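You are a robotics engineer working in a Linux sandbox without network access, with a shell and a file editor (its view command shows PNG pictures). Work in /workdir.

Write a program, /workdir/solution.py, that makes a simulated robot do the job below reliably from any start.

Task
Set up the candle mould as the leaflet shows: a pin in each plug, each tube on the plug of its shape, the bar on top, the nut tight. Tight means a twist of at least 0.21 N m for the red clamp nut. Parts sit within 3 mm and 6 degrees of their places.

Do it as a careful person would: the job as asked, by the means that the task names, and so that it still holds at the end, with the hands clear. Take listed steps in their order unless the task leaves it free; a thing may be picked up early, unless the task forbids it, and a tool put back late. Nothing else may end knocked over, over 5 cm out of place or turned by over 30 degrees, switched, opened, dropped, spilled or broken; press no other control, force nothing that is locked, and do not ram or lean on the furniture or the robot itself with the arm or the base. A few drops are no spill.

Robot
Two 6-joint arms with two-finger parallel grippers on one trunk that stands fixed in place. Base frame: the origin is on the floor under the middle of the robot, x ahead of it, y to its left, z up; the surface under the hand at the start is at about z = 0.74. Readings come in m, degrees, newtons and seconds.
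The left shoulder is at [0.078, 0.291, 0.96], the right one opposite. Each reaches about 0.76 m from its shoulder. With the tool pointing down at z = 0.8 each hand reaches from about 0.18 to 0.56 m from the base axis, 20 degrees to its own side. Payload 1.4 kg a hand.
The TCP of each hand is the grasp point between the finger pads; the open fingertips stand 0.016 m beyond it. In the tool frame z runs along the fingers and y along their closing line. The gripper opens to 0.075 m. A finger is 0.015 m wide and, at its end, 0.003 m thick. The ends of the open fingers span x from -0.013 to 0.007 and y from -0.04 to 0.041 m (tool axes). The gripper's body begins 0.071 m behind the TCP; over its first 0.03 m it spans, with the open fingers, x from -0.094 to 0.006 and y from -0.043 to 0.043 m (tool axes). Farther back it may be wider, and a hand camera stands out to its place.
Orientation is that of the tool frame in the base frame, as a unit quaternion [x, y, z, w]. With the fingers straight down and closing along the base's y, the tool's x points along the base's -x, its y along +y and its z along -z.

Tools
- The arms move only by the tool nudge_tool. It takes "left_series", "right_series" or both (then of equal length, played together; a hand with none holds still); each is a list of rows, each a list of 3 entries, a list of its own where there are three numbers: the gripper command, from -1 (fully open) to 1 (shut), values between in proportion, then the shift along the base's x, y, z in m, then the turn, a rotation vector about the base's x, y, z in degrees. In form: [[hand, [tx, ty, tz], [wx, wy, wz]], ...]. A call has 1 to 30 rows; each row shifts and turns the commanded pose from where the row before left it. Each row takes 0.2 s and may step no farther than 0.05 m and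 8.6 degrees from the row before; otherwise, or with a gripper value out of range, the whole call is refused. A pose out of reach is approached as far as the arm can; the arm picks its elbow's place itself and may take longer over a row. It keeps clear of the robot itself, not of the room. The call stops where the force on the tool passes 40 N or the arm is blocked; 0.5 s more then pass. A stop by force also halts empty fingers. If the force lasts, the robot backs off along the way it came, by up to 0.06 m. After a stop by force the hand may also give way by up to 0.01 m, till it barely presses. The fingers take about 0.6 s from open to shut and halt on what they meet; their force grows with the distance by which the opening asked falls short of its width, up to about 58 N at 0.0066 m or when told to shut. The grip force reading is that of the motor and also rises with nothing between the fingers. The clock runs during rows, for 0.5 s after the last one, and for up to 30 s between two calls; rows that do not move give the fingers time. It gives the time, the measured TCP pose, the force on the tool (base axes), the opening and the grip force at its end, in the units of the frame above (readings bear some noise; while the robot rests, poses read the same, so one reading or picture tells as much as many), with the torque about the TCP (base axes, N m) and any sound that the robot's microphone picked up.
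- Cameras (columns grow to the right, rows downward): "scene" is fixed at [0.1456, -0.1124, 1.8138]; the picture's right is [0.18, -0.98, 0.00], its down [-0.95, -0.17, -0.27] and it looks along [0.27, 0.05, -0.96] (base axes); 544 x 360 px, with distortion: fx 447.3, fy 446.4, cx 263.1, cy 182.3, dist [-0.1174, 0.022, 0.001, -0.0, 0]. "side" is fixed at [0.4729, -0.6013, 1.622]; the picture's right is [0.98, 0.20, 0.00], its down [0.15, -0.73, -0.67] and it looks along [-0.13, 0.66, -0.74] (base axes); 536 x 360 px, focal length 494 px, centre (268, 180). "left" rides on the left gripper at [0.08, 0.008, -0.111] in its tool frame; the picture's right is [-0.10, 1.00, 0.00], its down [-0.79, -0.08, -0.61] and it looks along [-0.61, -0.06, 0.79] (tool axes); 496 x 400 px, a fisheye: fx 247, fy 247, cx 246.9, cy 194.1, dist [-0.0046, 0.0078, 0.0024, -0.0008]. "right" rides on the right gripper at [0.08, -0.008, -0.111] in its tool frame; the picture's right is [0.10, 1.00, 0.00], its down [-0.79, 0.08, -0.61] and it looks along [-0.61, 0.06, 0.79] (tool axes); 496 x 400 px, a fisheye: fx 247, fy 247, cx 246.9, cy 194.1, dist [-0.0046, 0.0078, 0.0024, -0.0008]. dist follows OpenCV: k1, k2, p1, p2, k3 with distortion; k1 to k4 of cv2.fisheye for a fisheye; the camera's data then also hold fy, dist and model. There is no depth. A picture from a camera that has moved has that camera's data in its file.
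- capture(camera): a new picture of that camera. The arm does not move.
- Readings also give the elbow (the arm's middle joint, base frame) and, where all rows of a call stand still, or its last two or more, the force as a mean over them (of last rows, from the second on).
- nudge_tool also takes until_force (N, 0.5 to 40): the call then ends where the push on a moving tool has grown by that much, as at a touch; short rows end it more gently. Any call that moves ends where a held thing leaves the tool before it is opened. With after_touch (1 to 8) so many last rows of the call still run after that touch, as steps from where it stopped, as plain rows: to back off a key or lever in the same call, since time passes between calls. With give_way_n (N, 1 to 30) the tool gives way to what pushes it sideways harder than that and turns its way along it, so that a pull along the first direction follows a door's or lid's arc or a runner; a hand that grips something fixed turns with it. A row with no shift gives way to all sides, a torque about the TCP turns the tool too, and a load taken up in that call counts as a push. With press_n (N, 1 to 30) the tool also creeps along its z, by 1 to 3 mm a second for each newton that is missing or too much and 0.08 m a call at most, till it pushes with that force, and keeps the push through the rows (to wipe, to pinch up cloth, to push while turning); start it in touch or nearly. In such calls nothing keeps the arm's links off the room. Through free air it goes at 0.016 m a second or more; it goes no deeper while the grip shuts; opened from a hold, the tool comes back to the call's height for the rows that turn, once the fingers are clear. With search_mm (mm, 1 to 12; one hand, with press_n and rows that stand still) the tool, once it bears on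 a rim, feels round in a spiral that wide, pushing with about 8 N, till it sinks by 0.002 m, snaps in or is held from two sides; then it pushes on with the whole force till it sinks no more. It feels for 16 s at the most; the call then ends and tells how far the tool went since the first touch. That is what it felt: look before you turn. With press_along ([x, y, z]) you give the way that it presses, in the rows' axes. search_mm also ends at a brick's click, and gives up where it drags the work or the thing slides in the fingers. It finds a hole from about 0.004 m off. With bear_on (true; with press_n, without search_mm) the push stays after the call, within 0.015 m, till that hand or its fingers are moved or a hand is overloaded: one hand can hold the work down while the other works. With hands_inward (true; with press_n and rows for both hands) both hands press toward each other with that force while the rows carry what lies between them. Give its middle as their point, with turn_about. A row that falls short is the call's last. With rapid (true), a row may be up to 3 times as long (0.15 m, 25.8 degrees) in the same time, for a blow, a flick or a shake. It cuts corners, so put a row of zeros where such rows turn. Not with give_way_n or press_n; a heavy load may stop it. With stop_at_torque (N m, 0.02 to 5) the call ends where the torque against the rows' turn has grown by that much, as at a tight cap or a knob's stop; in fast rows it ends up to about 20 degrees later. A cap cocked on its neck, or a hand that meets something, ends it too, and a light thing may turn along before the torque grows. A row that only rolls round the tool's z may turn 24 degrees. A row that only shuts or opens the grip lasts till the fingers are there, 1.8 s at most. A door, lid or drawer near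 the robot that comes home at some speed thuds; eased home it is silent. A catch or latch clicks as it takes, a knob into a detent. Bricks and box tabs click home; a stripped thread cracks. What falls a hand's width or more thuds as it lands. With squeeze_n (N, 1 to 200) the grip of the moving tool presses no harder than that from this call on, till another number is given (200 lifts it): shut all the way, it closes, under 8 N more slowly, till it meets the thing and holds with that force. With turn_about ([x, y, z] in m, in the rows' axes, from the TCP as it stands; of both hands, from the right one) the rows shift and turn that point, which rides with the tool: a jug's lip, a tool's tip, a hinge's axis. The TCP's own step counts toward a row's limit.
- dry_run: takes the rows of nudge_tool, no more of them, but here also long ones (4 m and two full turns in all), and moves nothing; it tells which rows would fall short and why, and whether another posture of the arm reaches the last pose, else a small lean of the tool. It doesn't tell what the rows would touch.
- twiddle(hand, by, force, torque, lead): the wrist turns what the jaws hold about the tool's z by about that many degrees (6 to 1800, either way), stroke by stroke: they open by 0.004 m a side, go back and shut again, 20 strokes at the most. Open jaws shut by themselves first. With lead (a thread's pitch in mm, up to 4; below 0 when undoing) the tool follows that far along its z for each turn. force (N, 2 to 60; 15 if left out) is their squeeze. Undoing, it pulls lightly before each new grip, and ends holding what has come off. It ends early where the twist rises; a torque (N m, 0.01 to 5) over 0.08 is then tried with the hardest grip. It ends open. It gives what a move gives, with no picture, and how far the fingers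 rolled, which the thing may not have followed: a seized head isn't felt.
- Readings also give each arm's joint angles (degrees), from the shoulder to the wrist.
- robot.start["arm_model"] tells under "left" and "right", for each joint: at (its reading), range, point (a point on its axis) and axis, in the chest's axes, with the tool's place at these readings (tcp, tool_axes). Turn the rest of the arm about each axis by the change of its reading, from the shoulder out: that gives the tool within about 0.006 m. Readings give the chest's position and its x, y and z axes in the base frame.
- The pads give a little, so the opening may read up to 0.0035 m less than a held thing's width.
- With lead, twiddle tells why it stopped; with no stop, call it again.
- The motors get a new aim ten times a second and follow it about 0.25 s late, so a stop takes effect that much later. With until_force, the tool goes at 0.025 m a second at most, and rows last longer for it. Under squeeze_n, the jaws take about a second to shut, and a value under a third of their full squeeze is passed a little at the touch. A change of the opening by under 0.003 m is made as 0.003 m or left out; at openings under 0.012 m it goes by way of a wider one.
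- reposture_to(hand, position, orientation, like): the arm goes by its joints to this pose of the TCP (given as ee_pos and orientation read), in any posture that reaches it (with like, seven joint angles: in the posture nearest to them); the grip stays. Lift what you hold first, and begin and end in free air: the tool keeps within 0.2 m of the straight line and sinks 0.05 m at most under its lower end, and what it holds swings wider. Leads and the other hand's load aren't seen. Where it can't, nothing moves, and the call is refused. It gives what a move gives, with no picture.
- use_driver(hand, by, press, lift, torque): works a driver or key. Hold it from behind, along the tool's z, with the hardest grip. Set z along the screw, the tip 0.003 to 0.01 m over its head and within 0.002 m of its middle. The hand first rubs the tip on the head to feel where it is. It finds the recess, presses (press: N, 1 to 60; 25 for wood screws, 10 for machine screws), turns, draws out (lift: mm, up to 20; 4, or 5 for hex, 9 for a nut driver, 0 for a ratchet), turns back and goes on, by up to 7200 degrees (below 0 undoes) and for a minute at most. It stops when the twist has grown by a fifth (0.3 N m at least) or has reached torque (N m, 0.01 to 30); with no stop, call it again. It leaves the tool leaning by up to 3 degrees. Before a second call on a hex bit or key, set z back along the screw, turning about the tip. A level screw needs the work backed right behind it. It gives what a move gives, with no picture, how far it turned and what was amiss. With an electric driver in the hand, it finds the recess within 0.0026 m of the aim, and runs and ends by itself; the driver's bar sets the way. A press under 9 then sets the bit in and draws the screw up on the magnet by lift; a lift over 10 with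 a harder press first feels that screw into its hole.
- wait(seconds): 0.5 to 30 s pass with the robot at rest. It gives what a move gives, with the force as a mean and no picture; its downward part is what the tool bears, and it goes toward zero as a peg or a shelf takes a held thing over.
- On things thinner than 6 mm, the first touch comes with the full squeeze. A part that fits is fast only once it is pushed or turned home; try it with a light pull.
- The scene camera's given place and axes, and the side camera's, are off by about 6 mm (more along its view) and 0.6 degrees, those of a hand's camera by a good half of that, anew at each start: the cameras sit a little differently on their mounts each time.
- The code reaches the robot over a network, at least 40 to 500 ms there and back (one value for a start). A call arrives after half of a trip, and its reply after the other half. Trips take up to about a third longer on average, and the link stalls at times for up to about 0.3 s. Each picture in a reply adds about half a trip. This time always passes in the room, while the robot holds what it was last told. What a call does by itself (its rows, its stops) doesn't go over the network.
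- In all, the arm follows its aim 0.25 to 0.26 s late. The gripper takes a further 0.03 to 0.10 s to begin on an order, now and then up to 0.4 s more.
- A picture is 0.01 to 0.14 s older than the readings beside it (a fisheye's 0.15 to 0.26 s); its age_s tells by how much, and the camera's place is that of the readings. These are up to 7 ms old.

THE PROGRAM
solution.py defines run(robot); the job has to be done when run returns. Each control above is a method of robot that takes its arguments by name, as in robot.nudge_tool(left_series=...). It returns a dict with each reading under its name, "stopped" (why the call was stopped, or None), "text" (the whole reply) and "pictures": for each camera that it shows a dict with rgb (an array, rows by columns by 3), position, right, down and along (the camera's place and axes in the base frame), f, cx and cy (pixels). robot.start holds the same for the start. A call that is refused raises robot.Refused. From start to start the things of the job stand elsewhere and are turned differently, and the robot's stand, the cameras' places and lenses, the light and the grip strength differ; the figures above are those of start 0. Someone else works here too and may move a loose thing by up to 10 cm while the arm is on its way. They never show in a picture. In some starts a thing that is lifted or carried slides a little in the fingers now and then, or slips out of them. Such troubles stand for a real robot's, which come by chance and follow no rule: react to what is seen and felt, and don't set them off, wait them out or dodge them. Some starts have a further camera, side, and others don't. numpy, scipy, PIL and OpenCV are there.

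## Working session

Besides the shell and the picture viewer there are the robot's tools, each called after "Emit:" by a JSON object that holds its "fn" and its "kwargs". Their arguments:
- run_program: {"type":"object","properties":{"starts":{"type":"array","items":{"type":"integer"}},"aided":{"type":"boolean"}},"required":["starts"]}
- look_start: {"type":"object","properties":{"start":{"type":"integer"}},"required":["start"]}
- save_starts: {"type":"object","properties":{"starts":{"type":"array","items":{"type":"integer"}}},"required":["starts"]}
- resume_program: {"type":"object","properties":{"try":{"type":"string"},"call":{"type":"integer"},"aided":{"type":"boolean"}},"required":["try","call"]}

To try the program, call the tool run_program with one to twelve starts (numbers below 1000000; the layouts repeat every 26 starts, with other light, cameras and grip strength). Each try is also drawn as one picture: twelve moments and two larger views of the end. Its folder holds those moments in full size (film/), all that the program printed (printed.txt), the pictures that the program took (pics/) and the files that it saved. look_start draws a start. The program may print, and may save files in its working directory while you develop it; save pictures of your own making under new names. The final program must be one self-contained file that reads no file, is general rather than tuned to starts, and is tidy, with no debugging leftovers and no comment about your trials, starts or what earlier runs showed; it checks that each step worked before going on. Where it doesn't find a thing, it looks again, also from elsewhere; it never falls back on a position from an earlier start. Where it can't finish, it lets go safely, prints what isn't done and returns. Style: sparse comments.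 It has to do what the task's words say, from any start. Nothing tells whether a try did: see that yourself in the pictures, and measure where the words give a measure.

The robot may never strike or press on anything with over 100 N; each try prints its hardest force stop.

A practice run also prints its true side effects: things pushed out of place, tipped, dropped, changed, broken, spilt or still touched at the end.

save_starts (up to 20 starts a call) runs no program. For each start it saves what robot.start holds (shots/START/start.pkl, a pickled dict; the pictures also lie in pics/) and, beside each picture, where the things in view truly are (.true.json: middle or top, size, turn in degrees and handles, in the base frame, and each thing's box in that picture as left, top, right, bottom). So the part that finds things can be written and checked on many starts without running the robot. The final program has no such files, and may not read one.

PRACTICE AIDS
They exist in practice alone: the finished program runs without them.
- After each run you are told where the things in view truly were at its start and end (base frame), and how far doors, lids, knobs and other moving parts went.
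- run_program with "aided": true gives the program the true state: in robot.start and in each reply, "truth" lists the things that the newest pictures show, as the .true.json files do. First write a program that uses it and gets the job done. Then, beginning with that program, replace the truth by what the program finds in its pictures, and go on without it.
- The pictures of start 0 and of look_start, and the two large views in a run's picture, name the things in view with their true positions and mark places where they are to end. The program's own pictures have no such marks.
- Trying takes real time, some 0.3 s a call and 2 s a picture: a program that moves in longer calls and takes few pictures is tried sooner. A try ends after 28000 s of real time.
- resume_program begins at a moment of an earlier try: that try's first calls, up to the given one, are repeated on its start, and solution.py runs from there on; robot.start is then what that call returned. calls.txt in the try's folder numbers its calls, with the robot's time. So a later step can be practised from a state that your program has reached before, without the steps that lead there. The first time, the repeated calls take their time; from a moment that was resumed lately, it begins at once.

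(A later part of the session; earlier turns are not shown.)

View /tmp/a.png

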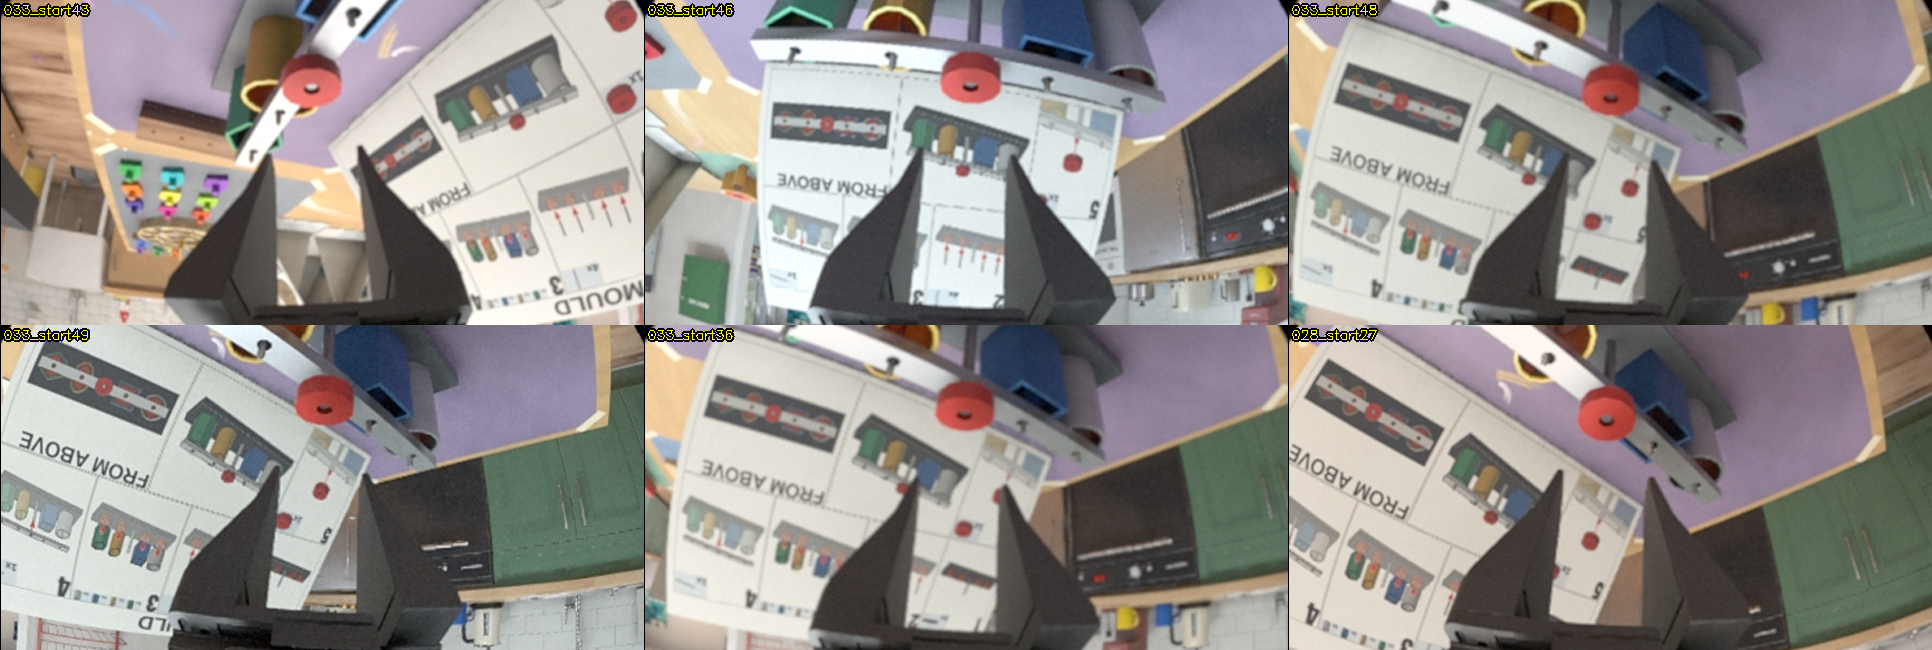

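```bash
cd /workdir; ls dev; wc -l dev/p*.py; cat dev/build.sh
```

```text
a1.py
arm0.py
armcal.py
armcal2.py
armcal3.py
b1.py
b2.py
b3.py
b4.py
basegeo.py
blk.py
build.sh
cam.py
d1.py
d2.py
d3.py
d4.py
d5.py
d6.py
e_cal.py
e_prime.py
e_step.py
e_step2.py
ed.py
edge.py
endv.py
f1.py
f2.py
fing.py
g1.py
g2.py
held.py
k1.py
k2.py
k3.py
kin.py
lib.py
mk1.py
n1.py
n2.py
old
p1.py
p2.py
p3.py
p4.py
p5.py
pecks.py
pin5.py
pin6.py
pins.py
pins2.py
pins3.py
pins4.py
plot.py
rec.py
rp.py
show.py
slides.py
sv1.py
sv2.py
sv3.py
sv4.py
sv5.py
t1.py
t2.py
t3.py
t4.py
t5.py
t6.py
t7.py
t8.py
trace.py
v1.py
v2.py
v3.py
v4.py
v5.py
v6.py
v7.py
x_bar.py
x_bar2.py
x_bar3.py
x_drop.py
x_drop0.py
x_nut.py
x_nut2.py
x_nut3.py
x_nut4.py
x_old.py
x_under.py
z1.py
z2.py
z3.py
z4.py
  194 dev/p1.py
  600 dev/p2.py
  328 dev/p3.py
  137 dev/p4.py
  649 dev/p5.py
   13 dev/pecks.py
   14 dev/pin5.py
   19 dev/pin6.py
    9 dev/pins.py
    9 dev/pins2.py
   17 dev/pins3.py
   13 dev/pins4.py
   16 dev/plot.py
 2018 total
#!/bin/bash
# build.sh final | dev [state.pkl] [extra.py]
cd /workdir/dev
if [ "$1" = final ]; then cat p[0-9].py > ../solution.py
else { cat p[0-9].py; echo; echo "RESUME='$2'"; [ -n "$3" ] && cat $3; cat trace.py; } > ../solution.py; fi
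python3 -c "import ast;ast.parse(open('/workdir/solution.py').read())" && wc -l ../solution.py
```

```bash
cd /workdir/dev; cat p1.py
```

```text
"""Sets up the candle mould: pins, tubes, bar, nut.

The scene camera gives a map of the kit. Each hand calibrates its arm and camera on the
mould base, then fits known part outlines in its own pictures to pick and place the parts.
Poses are 4x4 matrices in the base frame; lengths are in metres, angles in radians.
"""
import copy
from contextlib import suppress

import cv2
import numpy as np
from scipy.optimize import least_squares
from scipy.spatial.transform import Rotation

TABLE = 0.74
UP = np.array([0.0, 0.0, 1.0])
rad = np.radians
norm = np.linalg.norm


class Trouble(Exception):
    """A step did not work out."""


# ---------------------------------------------------------------- geometry

def rot(axis, angle):
    angle = np.asarray(angle, float)
    R = np.zeros(angle.shape + (3, 3))
    i, j = (axis + 1) % 3, (axis + 2) % 3
    R[..., axis, axis] = 1
    R[..., i, i] = R[..., j, j] = np.cos(angle)
    R[..., j, i] = np.sin(angle)
    R[..., i, j] = -np.sin(angle)
    return R


def expm(w):
    w = np.array(w, float)
    return Rotation.from_rotvec(w.reshape(-1, 3)).as_matrix().reshape(w.shape + (3,))


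def logm(R):
    return Rotation.from_matrix(R.reshape(-1, 3, 3)).as_rotvec().reshape(R.shape[:-1])


def pose(p=(0, 0, 0), R=np.eye(3)):
    p = np.asarray(p, float)
    T = np.zeros(np.broadcast_shapes(p.shape[:-1], R.shape[:-2]) + (4, 4))
    T[..., :3, :3], T[..., :3, 3], T[..., 3, 3] = R, p, 1
    return T


def inv(T):
    R = T[..., :3, :3].swapaxes(-1, -2)
    return pose(-(R @ T[..., :3, 3:])[..., 0], R)


def apply(T, P):
    P = np.asarray(P, float)
    if P.ndim == 1:
        return T[..., :3, :3] @ P + T[..., :3, 3]
    return P @ T[..., :3, :3].swapaxes(-1, -2) + T[..., None, :3, 3]


def shifted(T, d):
    return pose(d) @ T


def nudged(T, d):
    """T shifted by d[:3] and turned about its own origin by d[3:], in world axes."""
    return pose(T[..., :3, 3] + d[..., :3], expm(d[..., 3:]) @ T[..., :3, :3])


def offset(A, B):
    turn = logm(A[..., :3, :3] @ B[..., :3, :3].swapaxes(-1, -2))
    return np.concatenate([A[..., :3, 3] - B[..., :3, 3], turn], -1)


def flat(x, y, yaw=0.0, z=TABLE):
    return pose(np.stack(np.broadcast_arrays(x, y, z), -1), rot(2, yaw))


def yaw_of(T):
    return np.arctan2(T[..., 1, 0], T[..., 0, 0])


def lean_of(T):
    return np.arccos(np.clip(T[..., 2, 2], -1, 1))


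def unit(v):
    return v / (norm(v, axis=-1, keepdims=True) + 1e-12)


def ramp(x, low, high):
    return np.clip((x - low) / (high - low), 0, 1)


def spread(mm, degrees, axes=np.eye(3)):
    """Pose covariance from standard deviations along the given axes."""
    sigma = np.r_[np.ones(3) * mm * 1e-3, rad(np.ones(3) * degrees)]
    A = np.kron(np.eye(2), axes)
    return A @ np.diag(sigma ** 2) @ A.T


def hinged(cov, arm):
    """A covariance about the point at arm from a frame's origin, restated for that origin."""
    lever = np.eye(6)
    lever[:3, 3:] = np.cross(arm, np.eye(3)).T
    return lever @ cov @ lever.T


def levelled(T):
    return flat(T[0, 3], T[1, 3], yaw_of(T))


def turned_about(point, R):
    return pose(point) @ pose(R=R) @ pose(-np.asarray(point))


def tool_axes(azimuth, tilt):
    """Fingers down, leaning by tilt toward azimuth, with the closing line level."""
    return rot(2, azimuth) @ rot(1, np.pi - np.asarray(tilt))


# ---------------------------------------------------------------- cameras

def sample(image, uv):
    uv = np.asarray(uv, np.float32)
    grid = uv.reshape(len(uv), -1, 2)
    values = cv2.remap(image, grid, None, cv2.INTER_LINEAR, borderMode=cv2.BORDER_REPLICATE)
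    return values.reshape(uv.shape[:-1] + image.shape[2:])


class View:
    """One picture with its lens, its pose and a map of what blocks its sight."""

    def __init__(self, picture, gains=1.0):
        self.image = (np.asarray(picture['rgb']) * gains).astype(np.float32)
        axes = np.array([picture['right'], picture['down'], picture['along']], float).T
        self.T = pose(picture['position'], Rotation.from_matrix(axes).as_matrix())
        self.focal = np.array([picture['f'], picture.get('fy', picture['f'])], float)
        self.centre = np.array([picture['cx'], picture['cy']], float)
        self.fisheye = picture.get('model') == 'fisheye'
        self.dist = np.array(picture.get('dist', np.zeros(5)), float)
        self.size = np.array(self.image.shape[1::-1])
        self.blocked = np.zeros(self.image.shape[:2], np.float32)
        self.changed = self.blocked + 1

    @property
    def eye(self):
        return self.T[:3, 3]

    def project(self, P):
        X, k = (P - self.eye) @ self.T[:3, :3], self.dist
        if self.fisheye:
            r = np.hypot(X[..., 0], X[..., 1]) + 1e-12
            t = np.arctan2(r, X[..., 2])
            u = np.minimum(t * t, 2.5)
            xy = X[..., :2] * (t * (1 + u * (k[0] + u * (k[1] + u * (k[2] + u * k[3])))) / r)[..., None]
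        else:
            x, y = np.moveaxis(X[..., :2] / np.maximum(X[..., 2:], 1e-3), -1, 0)
            u = np.minimum(x * x + y * y, 1.5)
            g = 1 + u * (k[0] + u * (k[1] + u * k[4]))
            xy = np.stack([x * g + 2 * k[2] * x * y + k[3] * (u + 2 * x * x),
                           y * g + 2 * k[3] * x * y + k[2] * (u + 2 * y * y)], -1)
        return xy * self.focal + self.centre

    def without(self, shells, margin=2):
        """A copy in which the convex hulls of these point sets block the sight."""
        view = copy.copy(self)
        view.blocked = self.blocked.copy()
        for P in shells:
            if ((P - self.eye) @ self.T[:3, 2]).min() > 0:
                corners = cv2.convexHull(np.clip(self.project(P), -3000, 3000).round().astype(np.int32))
                cv2.fillConvexPoly(view.blocked, corners, 1)
                cv2.polylines(view.blocked, [corners], True, 1, 2 * margin)
        return view

    def shows(self, uv):
        inside = ((uv > 2) & (uv < self.size - 3)).all(-1)
        if self.fisheye:
            inside &= norm(uv - self.centre, axis=-1) < 1.1 * self.focal[0]
        return inside & (sample(self.blocked, uv) < 0.5)

    def plan(self, z, middle, half, step):
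        """The picture laid onto the level plane at z: colours, validity and the grid."""
        ticks = np.arange(-half, half, step)
        grid = np.stack(np.broadcast_arrays(middle[0] + ticks[:, None], middle[1] + ticks, z), -1)
        uv = self.project(grid)
        pixels = step * self.focal[0] / norm(np.r_[middle[:2], z] - self.eye)
        image = cv2.GaussianBlur(self.image, (0, 0), max(0.3, 0.35 * pixels))
        return sample(image, uv), self.shows(uv), grid
```

```bash
cd /workdir/dev; sed -n 1,330p p2.py
```

```text
# ---------------------------------------------------------------- what the parts look like

RED = np.array([1.0, -0.6, -0.4])
BRIGHT = np.full(3, 1 / 3)
GREY_ON_MAT = np.array([-1.0, 2.0, -1.0])
ANY = np.zeros(3)


def brightness(c):
    return np.log(c.mean(-1) + 8)


def excess(c, more, less):
    return (c[..., more] - c[..., less]) / (c[..., more] + c[..., less] + 12)


def redness(c):
    return ramp(excess(c, 0, 1), 0.12, 0.22) * ramp(np.abs(excess(c, 1, 2) - 0.02), 0.24, 0.15)


def blueness(c):
    return ramp(excess(c, 2, 0), 0.12, 0.28)


def greenness(c):
    return ramp(np.minimum(excess(c, 1, 0), excess(c, 1, 2) + 0.06), 0.03, 0.13)


def amberness(c):
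    return ramp(excess(c, 1, 2), 0.08, 0.25) * ramp(excess(c, 0, 1), -0.02, 0.04)


def greyness(c):
    return ramp(np.ptp(c, axis=-1) / (c.mean(-1) + 20), 0.36, 0.2)


def warmth(c):
    return excess(c, 1, 2)


def brownness(c):
    return ramp(excess(c, 0, 1), 0.02, 0.05) * ramp(np.abs(warmth(c) - 0.075), 0.1, 0.05)


class Outline:
    """A convex outline: its corners, and points on its sides with their outward normals."""

    def __init__(self, corners, spacing=0.004):
        self.corners = np.array(corners, float)
        points, normals = [], []
        for a, b in zip(self.corners, np.roll(self.corners, -1, 0)):
            n = max(1, int(round(norm(b - a) / spacing)) - 1)
            points += [a + (b - a) * (k + 1) / (n + 1) for k in range(n)]
            normals += [unit((b - a)[::-1] * [1, -1])] * n
        self.points, self.normals = np.array(points), np.array(normals)


def ellipse(a, b=None, n=32):
    t = np.arange(n) * 2 * np.pi / n
    return Outline(np.c_[a * np.cos(t), (b or a) * np.sin(t)] / np.cos(np.pi / n), 1)


def polygon(n, apothem):
    t = (np.arange(n) + 0.5) * 2 * np.pi / n
    return Outline(np.c_[np.cos(t), np.sin(t)] * apothem / np.cos(np.pi / n))


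def rectangle(a, b, spacing=0.006):
    return Outline([(a, b), (-a, b), (-a, -b), (a, -b)], spacing)


def edges(points, along, outward, colour, contrast=20.0, weight=1.0):
    """Rows of point, tangent, outward direction, colour step, usual contrast and weight."""
    rows = np.zeros((len(points), 14))
    rows[:, :3], rows[:, 3:6], rows[:, 6:9] = points, along, outward
    rows[:, 9:12], rows[:, 12], rows[:, 13] = colour, contrast, weight
    return rows


def loop(outline, z, colour, at=(0, 0), **kind):
    N = np.c_[outline.normals, np.zeros(len(outline.normals))]
    return edges(np.c_[outline.points + at, np.full(len(N), z)], np.cross(UP, N), N, colour, **kind)


def facing(outline, eye, at=(0, 0)):
    return ((eye[:2] - outline.points - at) * outline.normals).sum(1)


def flanks(outline, low, high, eye, colour, **kind):
    """The silhouette of a prism's walls, without the end that faces the eye."""
    rows = []
    near = facing(outline, eye) > 0.03 * norm(eye)
    for z, sign in ((low, -1), (high, 1)):
        if sign * (eye[2] - z) < 0:
            rows.append(loop(outline, z, colour, **kind)[near])
            rows[-1][:, 6:9] = sign * UP
    if near.any():
        across = unit(np.array([-eye[1], eye[0]]))
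        sight = outline.corners - eye[:2]
        bearing = sight @ across / norm(sight, axis=1)
        z = np.linspace(low, high, int((high - low) / 0.005) + 3)[1:-1]
        for k, sign in ((bearing.argmax(), 1), (bearing.argmin(), -1)):
            points = np.c_[np.tile(outline.corners[k], (len(z), 1)), z]
            rows.append(edges(points, UP, np.r_[sign * across, 0], colour, **kind))
    return rows


def end_toward(eye, height):
    return [z for z, sign in ((0, -1), (height, 1)) if sign * (eye[2] - z) > 0.1 * norm(eye)]


class Part:
    """A rigid thing whose frame lies in the middle of its foot, z up.

    Its solids are rows of middle (3), half size (3) and the radius of the upright edges. It looks
    alike turns times in a full turn (0: always). It belongs at place in the mould's frame, and
    is brought down to it from rise above; from entry above on, it has to fit to within leeway.
    After a fall it may have toppled, and may be propped up on something by an angle like prop.
    """
    turns, sides = 1, np.arange(0, 360, 15)
    best_tilt, sweep, squeeze, weight = 15, 0, 200, 0.0
    rise, entry, leeway, skew, peek, stirs = 0.046, 0.016, 0.002, np.pi, 0.0, 0
    in_block, fallen, topples, prop, moves, misses = False, False, False, rad(8), 0, 0
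    slides = np.arange(0.004, 0.031, 0.003)

    def __init__(self, name, half, height, radius=0.0):
        self.name, self.half, self.height, self.level = name, np.array(half), height, height
        self.solids = np.array([[0, 0, height / 2, *half, height / 2, radius]])
        self.T = self.place = self.seat = None
        self.lost = True

    @property
    def middle(self):
        return apply(self.T, UP * self.height / 2)

    @property
    def top(self):
        return max(P[:, 2].max() for P in self.shell())

    @property
    def bottom(self):
        return min(P[:, 2].min() for P in self.shell())

    def at(self, T):
        twin = copy.copy(self)
        twin.T = T
        return twin

    def flipped(self):
        return self.at(self.T @ turned_about(UP * self.height / 2, rot(0, np.pi)))

    def resting(self, middle, R, floor=TABLE):
        """The pose with these axes in which it rests on a floor, with its middle over a point."""
        T = pose(middle, R) @ pose(-UP * self.height / 2)
        return shifted(T, UP * (floor - self.at(T).bottom))

    def sprawls(self, middle, yaw):
        """The ways in which it may lie after a fall: flat, propped up at either end, or rolled over."""
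        ways = [rot(1, self.topples * np.pi / 2 + k * self.prop) for k in (0, -1, 1)]
        if self.topples and self.turns:
            ways += [ways[0] @ rot(2, k * np.pi / 2 / self.turns) for k in (1, 2, 3)]
        return [self.resting(middle, rot(2, yaw) @ R) for R in ways]

    def blur(self, T):
        """The covariance of a rough pose T of the loose part."""
        if self.fallen:
            return hinged(spread((3.5, 3.5, 2), 6), T[:3, 2] * self.height / 2)
        return spread((3, 3, 1), (0.3, 0.3, 4))

    def aliases(self, T):
        """Other poses of the loose part that may have been mistaken for T."""
        if not self.fallen:
            return []
        poses = [T] + self.sprawls(self.at(T).middle, np.arctan2(T[1, 2], T[0, 2])) * self.topples
        return [shifted(T, rot(2, way)[0] * 0.007) for T in poses for way in rad([0, 120, 240])]

    def width(self, side):
        return 2 * self.half[1]

    def play(self):
        """The covariance of its pose when it sits in its place."""
        return spread(1, (0.5, 0.5, 2))

    def pinches(self, tilt):
        """Where to grip, as a height on the part, the point of the tool that goes there, and a cost."""
        return [(0.0015 + 0.006 * np.cos(tilt) + 0.006 * abs(np.sin(tilt)), (-0.001, 0, 0.01), 0)]

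    def balls(self):
        r = self.half.min() if self.height > 0.02 else self.height
        x, z = (np.linspace(a, b, int((b - a) / max(r, 0.006)) + 2) for a, b in (
            (r - self.half[0], self.half[0] - r), (r / 2, max(r / 2, self.height - r / 2))))
        return np.array([(a, 0, b, r) for a in np.unique(x) for b in np.unique(z)])

    def distance(self, P):
        """How far points lie outside the part."""
        P, nearest = apply(inv(self.T), P), np.inf
        for s in self.solids:
            d = np.abs(P - s[:3]) - s[3:6] + (s[6], s[6], 0)
            side = np.hypot(np.maximum(d[..., 0], 0), np.maximum(d[..., 1], 0)) - s[6]
            nearest = np.minimum(nearest, np.hypot(np.maximum(side, 0), np.maximum(d[..., 2], 0))
                                 + np.minimum(np.maximum(side, d[..., 2]), 0))
        return nearest

    def shell(self):
        """Points round each solid, for its shadow in a picture."""
        t = np.arange(16) * np.pi / 8 + 0.01
        ring = np.c_[np.cos(t), np.sin(t)]
        for s in self.solids:
            xy = s[:2] + np.sign(ring) * (s[3:5] - s[6]) + ring * s[6]
            yield apply(self.T, np.vstack([np.c_[xy, np.full(16, s[2] + k * s[5])] for k in (-1, 1)]))


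class Base(Part):
    sure = 0.6
    PLATE, PLUG_TOP, POST_TOP, HOLE_DEPTH = 0.0198, 0.0358, 0.112, 0.016
    SEATS = (0.1, 0.044, -0.044, -0.1)
    PLUGS = (ellipse(0.019), polygon(4, 0.0171), ellipse(0.0142, 0.0225), polygon(6, 0.0175))
    RIM, HOLE, POST = rectangle(0.1343, 0.0398, 0.008), ellipse(0.0035, n=10), ellipse(0.004, n=16)

    def __init__(self):
        super().__init__('base', (0.135, 0.04), self.PLATE)
        plugs = [[x, 0, 0.028, 0.02, 0.021, 0.008, 0.012] for x in self.SEATS]
        self.solids = np.vstack([self.solids, plugs, [0, 0, 0.056, 0.004, 0.004, 0.056, 0.004]])
        self.covered, self.post_foot = [False] * 4, self.PLATE
        self.level = self.PLUG_TOP

    def edges(self, eye):
        near = facing(self.RIM, eye)
        rows = [loop(self.RIM, self.PLATE, GREY_ON_MAT, contrast=14, weight=0.4)[near < 0],
                loop(self.RIM, self.PLATE, BRIGHT, contrast=14, weight=0.4)[near > 0.02],
                loop(self.RIM, 0.0038, -BRIGHT, contrast=14, weight=0.3)[near > 0.06]]
        for x, plug, covered in zip(self.SEATS, self.PLUGS, self.covered):
            if not covered:
                slope = facing(plug, eye, (x, 0)) / (eye[2] - self.PLUG_TOP)
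                side = loop(plug, np.nan, RED, (x, 0), contrast=25)
                side[:, 2] = np.where(slope > 0, self.PLATE, self.PLUG_TOP + np.where(slope > -0.85, -0.0017, 0.0003))
                side[:, :3] -= 0.00165 * side[:, 6:9] * (slope <= -0.85)[:, None]
                rows += [side, loop(self.HOLE, self.PLUG_TOP, (-0.7, -0.2, -0.1), (x, 0), weight=0.6)]
        return np.vstack(rows + flanks(self.POST, self.post_foot, self.POST_TOP - 0.005, eye, ANY, weight=0.5)[-2:])

    def gains(self, view):
        """The colour gains that make the grey plate look grey."""
        spots = [(x, y, self.PLATE) for x in (-0.125, -0.072, -0.015, 0.015, 0.072, 0.125) for y in (-0.033, 0.033)]
        uv = view.project(apply(self.T, spots))
        colours = sample(view.image, uv[view.shows(uv)] if view.shows(uv).any() else uv) + 1
        return np.clip(np.median(colours.mean(1, keepdims=True) / colours, 0), 0.85, 1.18)

    def likeness(self, plan):
        inner = np.vstack([plug.points[::3] - 0.005 * plug.normals[::3] + (x, 0)
                           for x, plug in zip(self.SEATS, self.PLUGS)])
        between = [(x, y) for x in (-0.072, 0, 0.072) for y in (-0.03, 0.03)]
        return plan.mean(redness, inner) * (1 - plan.mean(redness, between))


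class Pin(Part):
    turns, best_tilt, weight, sure, topples, prop = 0, 25, 0.15, 0.6, True, rad(15)
    SIDE, tint, slides = ellipse(0.002, n=12), staticmethod(greyness), ()

    def __init__(self):
        super().__init__('pin', (0.002, 0.002), 0.09, 0.002)
        self.sunk, self.in_block = 0.0, True

    def play(self):
        return hinged(spread(0.3, (2, 2, 0.1)), UP * 0.009)

    def pinches(self, tilt):
        tips = [(-0.002, 0, 0.0135), (0.001, 0, 0.0135), (0.0035, 0, 0.014)] * self.fallen
        return [(height, point, cost + 300 * (point[2] - 0.005))
                for height, cost in ((0.055, 0), (0.07, 0.5)) for point in [(-0.002, 0, 0.005)] + tips]

    def edges(self, eye):
        rows = flanks(self.SIDE, self.sunk + 0.002, self.height - 0.002, eye, ANY, contrast=16)[-2:]
        across = unit(np.cross(UP, eye))
        for z, out in ((0.0006, -UP), (self.height - 0.0006, UP))[self.sunk > 0:]:
            rows.append(edges([z * UP], across, out, ANY, contrast=12, weight=2))
            rows += [edges([z * UP - 0.0015 * out + 0.0013 * k * across], 0.4 * k * across - out, k * across + out, ANY, 14)
                     for k in (-1, 1)]
        return np.vstack(rows)


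class Tube(Part):
    weight, rise, stirs, topples, prop = 1.15, 0.105, 1, True, rad(30)
    WALL = 0.0032

    def __init__(self, name, shape, half, radius, turns, sides, tint, sure):
        super().__init__(name + ' tube', half, 0.07, radius)
        self.outer, self.inner, self.turns, self.tint = shape(0), shape(self.WALL), turns, tint
        self.sides, self.sure = np.arange(90, 450, sides), sure

    def width(self, side):
        return np.ptp(self.outer.corners @ (-np.sin(side), np.cos(side)))

    def pinches(self, tilt):
        deep, shallow = (-0.002, 0, 0.005), (-0.003, 0, 0.011)
        if lean_of(self.T) > rad(40):
            return [(height, (-0.002, 0, depth), 40 * (height - 0.035) + 500 * (depth - 0.004))
                    for height in (0.035, 0.044, 0.052) for depth in (0.004, 0.008)]
        return [(0.045, deep, 0), (0.052, deep, 0.2), (0.06, deep, 0.8), (0.059, shallow, 2), (0.063, shallow, 4)]

    def edges(self, eye):
        rows = flanks(self.outer, 0, self.height, eye, ANY, contrast=16, weight=0.7)
        for z in end_toward(eye, self.height):
            near, open_view = facing(self.outer, eye) > 0, ramp(abs(unit(eye - z * UP)[2]), 0.05, 0.7)
            rim = ANY if self.fallen else BRIGHT
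            rows += [loop(self.inner, z, -rim, weight=open_view), loop(self.outer, z, rim, weight=open_view)[near],
                     loop(self.outer, z, ANY, weight=0.7)[~near]]
        return np.vstack(rows)

    def likeness(self, plan):
        P, N = self.outer.points[::2], self.outer.normals[::2]
        rim = P - N * self.WALL / 2
        ridge = (0.75 * plan.step(brightness, rim, P - 0.007 * N, 0.3)
                 + 0.25 * plan.step(brightness, rim, P + 0.004 * N, 0.15))
        return ridge * (0.2 + 0.8 * plan.mean(self.tint, np.vstack([rim, rim, P - 0.005 * N])))


class Bar(Part):
    turns, sides, best_tilt, weight, sure = 2, np.array([0, 180]), -5, 1.45, 0.66
    entry, leeway, skew, peek, stirs = 0.022, 0.001, rad(0.7), 0.023, 3
    FACE = rectangle(0.128, 0.009)
    HOLES = [(x, ellipse(0.00365 if x else 0.0046, n=12)) for x in Base.SEATS + (0,)]

    def __init__(self):
        super().__init__('bar', (0.128, 0.009), 0.01)

    def aliases(self, T):
        return [T @ pose((x, 0, 0)) for x in np.arange(-0.104, 0.105, 0.008)]
```

```bash
cd /workdir/dev; sed -n 331,600p p2.py
```

```text
    def edges(self, eye):
        z = self.height if eye[2] > 0 else 0
        return np.vstack([loop(self.FACE, z, BRIGHT, weight=0.7)]
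                         + [loop(hole, z, -BRIGHT, (x, 0)) for x, hole in self.HOLES])

    def likeness(self, plan):
        xs = np.array([-0.12, -0.085, -0.06, -0.022, 0.022, 0.06, 0.085, 0.12])
        face = np.array([(x, y) for x in xs for y in (-0.005, 0.005)])
        holes = np.array([(x, 0) for x, _ in self.HOLES])
        return (plan.step(brightness, face, face * (1, 2.8), 0.25) * plan.mean(greyness, face[::2])
                * (0.4 + 0.6 * plan.step(brightness, holes + (0.009, 0), holes, 0.2)))


class Nut(Part):
    turns, best_tilt, sweep, squeeze, weight, sure = 0, 10, 6, 30, 0.4, 0.68
    rise, entry, leeway = 0.04, 0.012, 0.0015
    PITCH, THREAD_START, FIRMNESS = 0.00125, 0.0075, 0.8
    SIDE, BORE, BOSS = ellipse(0.0155, n=28), ellipse(0.004, n=10), 0.004

    def __init__(self):
        super().__init__('nut', (0.016, 0.016), 0.015, 0.016)

    def pinches(self, tilt):
        above = 0.0025 if self.seat is None else 0.0045
        return [(above + 0.006 * np.cos(tilt) + 0.006 * abs(np.sin(tilt)), (-0.001, 0, 0.01), 0)]

    def edges(self, eye):
        rows = flanks(self.SIDE, self.BOSS, self.height, eye, ANY, contrast=16)
        for z in end_toward(eye, self.height):
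            near = facing(self.SIDE, eye) > 0
            rows += [loop(self.SIDE, z, ANY)[~near], loop(self.BORE, z, (-1, 0, 0)),
                     loop(self.SIDE, z, (0.8, 0.1, 0.1), weight=0.5)[near]]
        return np.vstack(rows)

    def likeness(self, plan):
        N = self.SIDE.normals[::2]
        return (plan.mean(redness, 0.011 * N) * ramp(plan.mean(redness, 0.022 * N), 0.9, 0.15)
                * (0.1 + 0.9 * plan.step(brightness, 0.009 * N[::2], 0 * N[::2], 0.7)))


class Footprint:
    """What a toppled tube or pin covers in a plan view."""
    turns = 2

    def __init__(self, part):
        self.tint, self.level, self.half = part.tint, part.half[0], np.array([part.height / 2, part.half[1]])
        side = rectangle(*self.half, 0.008)
        self.inner = side.points - min(0.005, self.half[1]) * side.normals
        self.outer, self.sides = side.points + 0.005 * side.normals, side.normals[:, 1]

    def likeness(self, plan):
        steps = [plan.differ(brightness, self.inner[k], self.outer[k], 0.25)
                 + plan.differ(warmth, self.inner[k], self.outer[k], 0.1) for k in (self.sides >= 0, self.sides <= 0)]
        return plan.mean(self.tint, np.vstack([self.inner, 0.4 * self.inner])) * np.minimum(*steps) / 2


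class Crown:
    """What shows of the mould from close above: the rims of its tubes, the post and the bar."""
    name, POST_FACE = 'crown', ellipse(0.00315, n=12)

    def __init__(self, parts):
        self.tubes = [part for part in parts if isinstance(part, Tube) and part.seat is not None]
        self.bar = next((part for part in parts if isinstance(part, Bar) and part.seat is not None), None)

    def edges(self, eye):
        foot = Base.PLATE + (0.08 if self.bar else 0.07)
        rows = flanks(Base.POST, foot, Base.POST_TOP - 0.001, eye, ANY, weight=1)[-2:]
        rows.append(loop(self.POST_FACE, Base.POST_TOP, BRIGHT, contrast=50, weight=2))
        for part in self.tubes + [self.bar] * bool(self.bar):
            own = part.edges(apply(inv(part.seat), eye))
            own = own[own[:, 2] > part.height - 1e-4]
            own[:, :3], own[:, 13] = apply(part.seat, own[:, :3]), 0.3 * own[:, 13]
            own[:, 3:9] = (own[:, 3:9].reshape(-1, 3) @ part.seat[:3, :3].T).reshape(-1, 6)
            rows.append(own)
        return np.vstack(rows)


class Block(Part):
    turns, sure = 2, 0.62
    FACE = rectangle(0.075, 0.025)
    HOLES, HOLE_FLOOR = (-0.054, -0.018, 0.018, 0.054), 0.008

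    def __init__(self):
        super().__init__('pin block', (0.075, 0.025), 0.026)

    def edges(self, eye):
        return np.vstack(flanks(self.FACE, 0, self.height, eye, ANY, contrast=14, weight=0.6)
                         + [loop(self.FACE, self.height, ANY, contrast=14)])

    def likeness(self, plan):
        P, N = self.FACE.points[::2], self.FACE.normals[::2]
        inner, outer, ends = P - 0.004 * N, P + 0.005 * N, np.abs(N[:, 0]) > 0.5
        return (np.minimum(*(plan.differ(warmth, inner[k], outer[k], 0.07) for k in (ends, ~ends)))
                * plan.mean(brownness, inner))


class Leaflet(Part):
    """A sheet that leans back; its frame lies in the middle of its lower edge, y to the front."""
    LEAN, LENGTH = rad(29), 0.297

    def __init__(self):
        super().__init__('leaflet', (0.21, 0.003), self.LENGTH)
        self.solids[0, [1, 4]] = -0.04, 0.043

    def edges(self, eye):
        x, z = np.linspace(-0.2, 0.2, 30), np.linspace(0.01, 0.29, 15)
        rows = [edges(np.c_[x, 0 * x, 0 * x + h], (1, 0, 0), k * UP, BRIGHT, weight=w)
                for h, k, w in ((0, -1, 1), (self.LENGTH, 1, 0.5))]
        return np.vstack(rows + [edges(np.c_[0 * z + 0.21 * k, 0 * z, z], UP, (k, 0, 0), (0, 0.3, 0.7))
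                                 for k in (-1, 1)])


def make_tubes():
    return [Tube('round', lambda d: ellipse(0.0231 - d), (0.023, 0.023), 0.023, 0, 15, greyness, 0.62),
            Tube('square', lambda d: polygon(4, 0.021 - d), (0.021, 0.021), 0, 4, 90, blueness, 0.47),
            Tube('oval', lambda d: ellipse(0.0182 - d, 0.0265 - d), (0.018, 0.0265), 0.018, 2, 90, amberness, 0.45),
            Tube('hexagonal', lambda d: polygon(6, 0.0214 - d), (0.0215, 0.0245), 0.019, 6, 60, greenness, 0.47)]


# ---------------------------------------------------------------- finding parts in pictures

class Plan:
    """Scores a pattern of points at every place of a plan view, for one yaw at a time."""

    def __init__(self, view, z, middle, half, size):
        self.cell, self.pad = 0.0016, int(size / 0.0016) + 2
        self.colours, valid, grid = view.plan(z, middle, half + self.pad * self.cell, self.cell)
        self.valid, self.layers, self.turn = valid.astype(np.float32), {}, np.eye(2)
        self.grid = self.at(grid, (0, 0))

    def at(self, layer, point):
        i, j = self.pad + np.round(self.turn @ point / self.cell).astype(int)
        n = len(layer) - 2 * self.pad
        return layer[i:i + n, j:j + n]

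    def layer(self, feature):
        if feature not in self.layers:
            self.layers[feature] = feature(self.colours).astype(np.float32)
        return self.layers[feature]

    def average(self, value, *points):
        total = count = 0
        for group in zip(*points):
            seen = self.at(self.valid, group[0]) * self.at(self.valid, group[-1])
            total, count = total + seen * value(*group), count + seen
        return total / np.maximum(count, 0.7 * len(points[0]))

    def mean(self, feature, points):
        return self.average(lambda p: self.at(self.layer(feature), p), points)

    def step(self, feature, high, low, full):
        F = self.layer(feature)
        return self.average(lambda a, b: np.clip((self.at(F, a) - self.at(F, b)) / full, 0, 1), high, low)

    def differ(self, feature, first, second, full):
        F = self.layer(feature)
        return self.average(lambda a, b: np.minimum(np.abs(self.at(F, a) - self.at(F, b)) / full, 1), first, second)


def detect(view, part, middle, half, allowed=None, count=4):
    """The likeliest upright poses of a part on the table, as (score, pose), best first."""
    size = norm(part.half)
    plan = Plan(view, TABLE + part.level, middle, half, size + 0.012)
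    span = 2 * np.pi / part.turns if part.turns else 1e-3
    best = np.zeros(plan.grid.shape[:2], np.float32)
    yaws = best.copy()
    for yaw in np.arange(0, span, 0.005 / size):
        plan.turn = rot(2, yaw)[:2, :2]
        score = part.likeness(plan)
        yaws[score > best], best = yaw, np.maximum(best, score)
    if allowed is not None:
        best *= allowed(plan.grid)
    best = cv2.GaussianBlur(best, (0, 0), 0.6) * 0.3 + best * 0.7
    found = []
    for _ in range(count):
        k = np.unravel_index(best.argmax(), best.shape)
        found.append((float(best[k]), flat(*plan.grid[k][:2], yaws[k])))
        best[norm(plan.grid - plan.grid[k], axis=-1) < 0.025] = 0
    return found


def edge_geometry(view, rows, T):
    P = apply(T, rows[:, :3])
    uv = view.project(P)
    along, outward = (view.project(P + 1e-4 * rows[:, k:k + 3] @ T[:3, :3].T) - uv for k in (3, 6))
    normal = unit(along[:, ::-1] * (1, -1))
    return P, uv, normal * np.sign((outward * normal).sum(1))[:, None]


def edge_strength(step, colour):
    """How strongly colour steps (..., rows, 3) agree with what each row expects."""
    return np.where(colour.any(-1), (step * colour).sum(-1), norm(step, axis=-1) / 1.7)


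def match_edges(view, rows, uv, normal, reach):
    """The nearest strong edge along each normal: its distance in pixels and a weight."""
    s = np.arange(-reach - 1.5, reach + 1.51, 0.5)
    tangent = normal[:, ::-1] * (1, -1)
    line = uv + s[:, None, None] * normal
    colours = sum(sample(view.image, line + k * tangent) for k in (-1, 0, 1)) / 3
    e, s = edge_strength(colours[:-2] - colours[2:], rows[:, 9:12]), s[1:-1]
    peaks = np.where((e[1:-1] >= e[:-2]) & (e[1:-1] >= e[2:]), e[1:-1], 0)
    peaks = np.sqrt(np.maximum(peaks, 0)) * np.exp(-0.5 * (s[1:-1, None] / reach) ** 2)
    k, i = peaks.argmax(0) + 1, np.arange(len(uv))
    a, b, c = e[k - 1, i], e[k, i], e[k + 1, i]
    distance = s[k] + 0.5 * np.clip(0.5 * (a - c) / np.minimum(a - 2 * b + c, -1e-6), -1, 1)
    light = np.clip(colours.mean((0, 2)) / 110, 0.5, 1)
    return distance, ramp(b / rows[:, 12] / light, 0.2, 1) * (peaks.max(0) > 0)


def visible_edges(view, part, T):
    rows = part.edges(apply(inv(T), view.eye))
    return rows[view.shows(view.project(apply(T, rows[:, :3])))]


class Fit:
    """A pose refined on a part's edges under a Gaussian prior, and how well it agrees."""

    def __init__(self, view, part, prior, cov, start=None, reaches=(4, 3, 2, 1.5, 1.5)):
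        T, firmness = prior if start is None else start, np.linalg.inv(cov)
        self.T, self.cov, self.quality, self.support, self.merit = T, cov, 0.0, 0.0, -np.inf
        for reach in reaches:
            rows = visible_edges(view, part, T)
            if len(rows) < 8:
                return
            P, uv, normal = edge_geometry(view, rows, T)
            distance, strength = match_edges(view, rows, uv, normal, reach)
            moved = view.project(apply(nudged(T, 1e-6 * np.eye(6)), rows[:, :3]))
            J = ((moved - uv) * normal).sum(-1).T / 1e-6
            d, drift = np.zeros(6), offset(T, prior)
            for _ in range(4):
                agree = strength / (1 + ((distance - J @ d) / max(0.9, reach / 1.6)) ** 2) ** 2
                w = agree * rows[:, 13] / 0.6 ** 2
                info = J.T @ (J * w[:, None])
                d = np.linalg.solve(info + firmness, J.T @ (w * distance) - firmness @ drift)
            T = nudged(T, d)
        self.T, self.cov = T, np.linalg.inv(info + firmness)
        self.support = agree @ rows[:, 13]
        self.quality = self.support / rows[:, 13].sum()
        self.merit = self.support - 0.45 * rows[:, 13].sum() - 0.1 * (drift + d) @ firmness @ (drift + d)


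def search(view, part, prior, cov, tries=3000, keep=4):
    """Like Fit, but first scans the prior's whole spread for the part's outline."""
    rows = part.edges(apply(inv(prior), view.eye))
    rows = rows[::len(rows) // 120 + 1]
    _, uv, normal = edge_geometry(view, rows, prior)
    random, root = np.random.default_rng(0), np.linalg.cholesky(cov)
    sweep = view.project(apply(nudged(prior, root.T), rows[:, :3])) - uv
    blur = np.clip(norm(sweep, axis=(0, 2)).mean() / 5, 1, 5)
    z, jitter = 1.3 * random.standard_normal((tries, 6)), 0.4
    z[0] = 0
    for width in np.geomspace(blur, 1, 4):
        image = cv2.GaussianBlur(view.image, (0, 0), 0.7 * width)
        uv = view.project(apply(nudged(prior, z @ root.T), rows[:, :3]))
        step = sample(image, uv - width * normal) - sample(image, uv + width * normal)
        agree = np.clip(edge_strength(step, rows[:, 9:12]) / (2.5 * rows[:, 12]), 0, 1)
        score = np.where(view.shows(uv), agree, 0.2) @ rows[:, 13] / rows[:, 13].sum()
        elite = z[np.argsort(0.002 * (z * z).sum(1) - score)[:tries // 40]]
        z = np.vstack([elite, np.repeat(elite, 15, 0) + jitter * random.standard_normal((15 * len(elite), 6))])
        jitter *= 0.5
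    starts = [prior] + list(nudged(prior, elite[:3 * keep:3] @ root.T))
    return max((Fit(view, part, prior, cov, T) for T in starts), key=lambda fit: fit.support)


def scan(view, part, prior, cov, others):
    """A search at the prior, or at one of the other poses where that fits clearly better."""
    usual = search(view, part, prior, cov, 600, 2)
    other = max((search(view, part, T, cov, 300, 1) for T in others), key=lambda fit: fit.merit, default=usual)
    return other if other.merit > usual.merit + 1 + 0.04 * usual.support else usual
```

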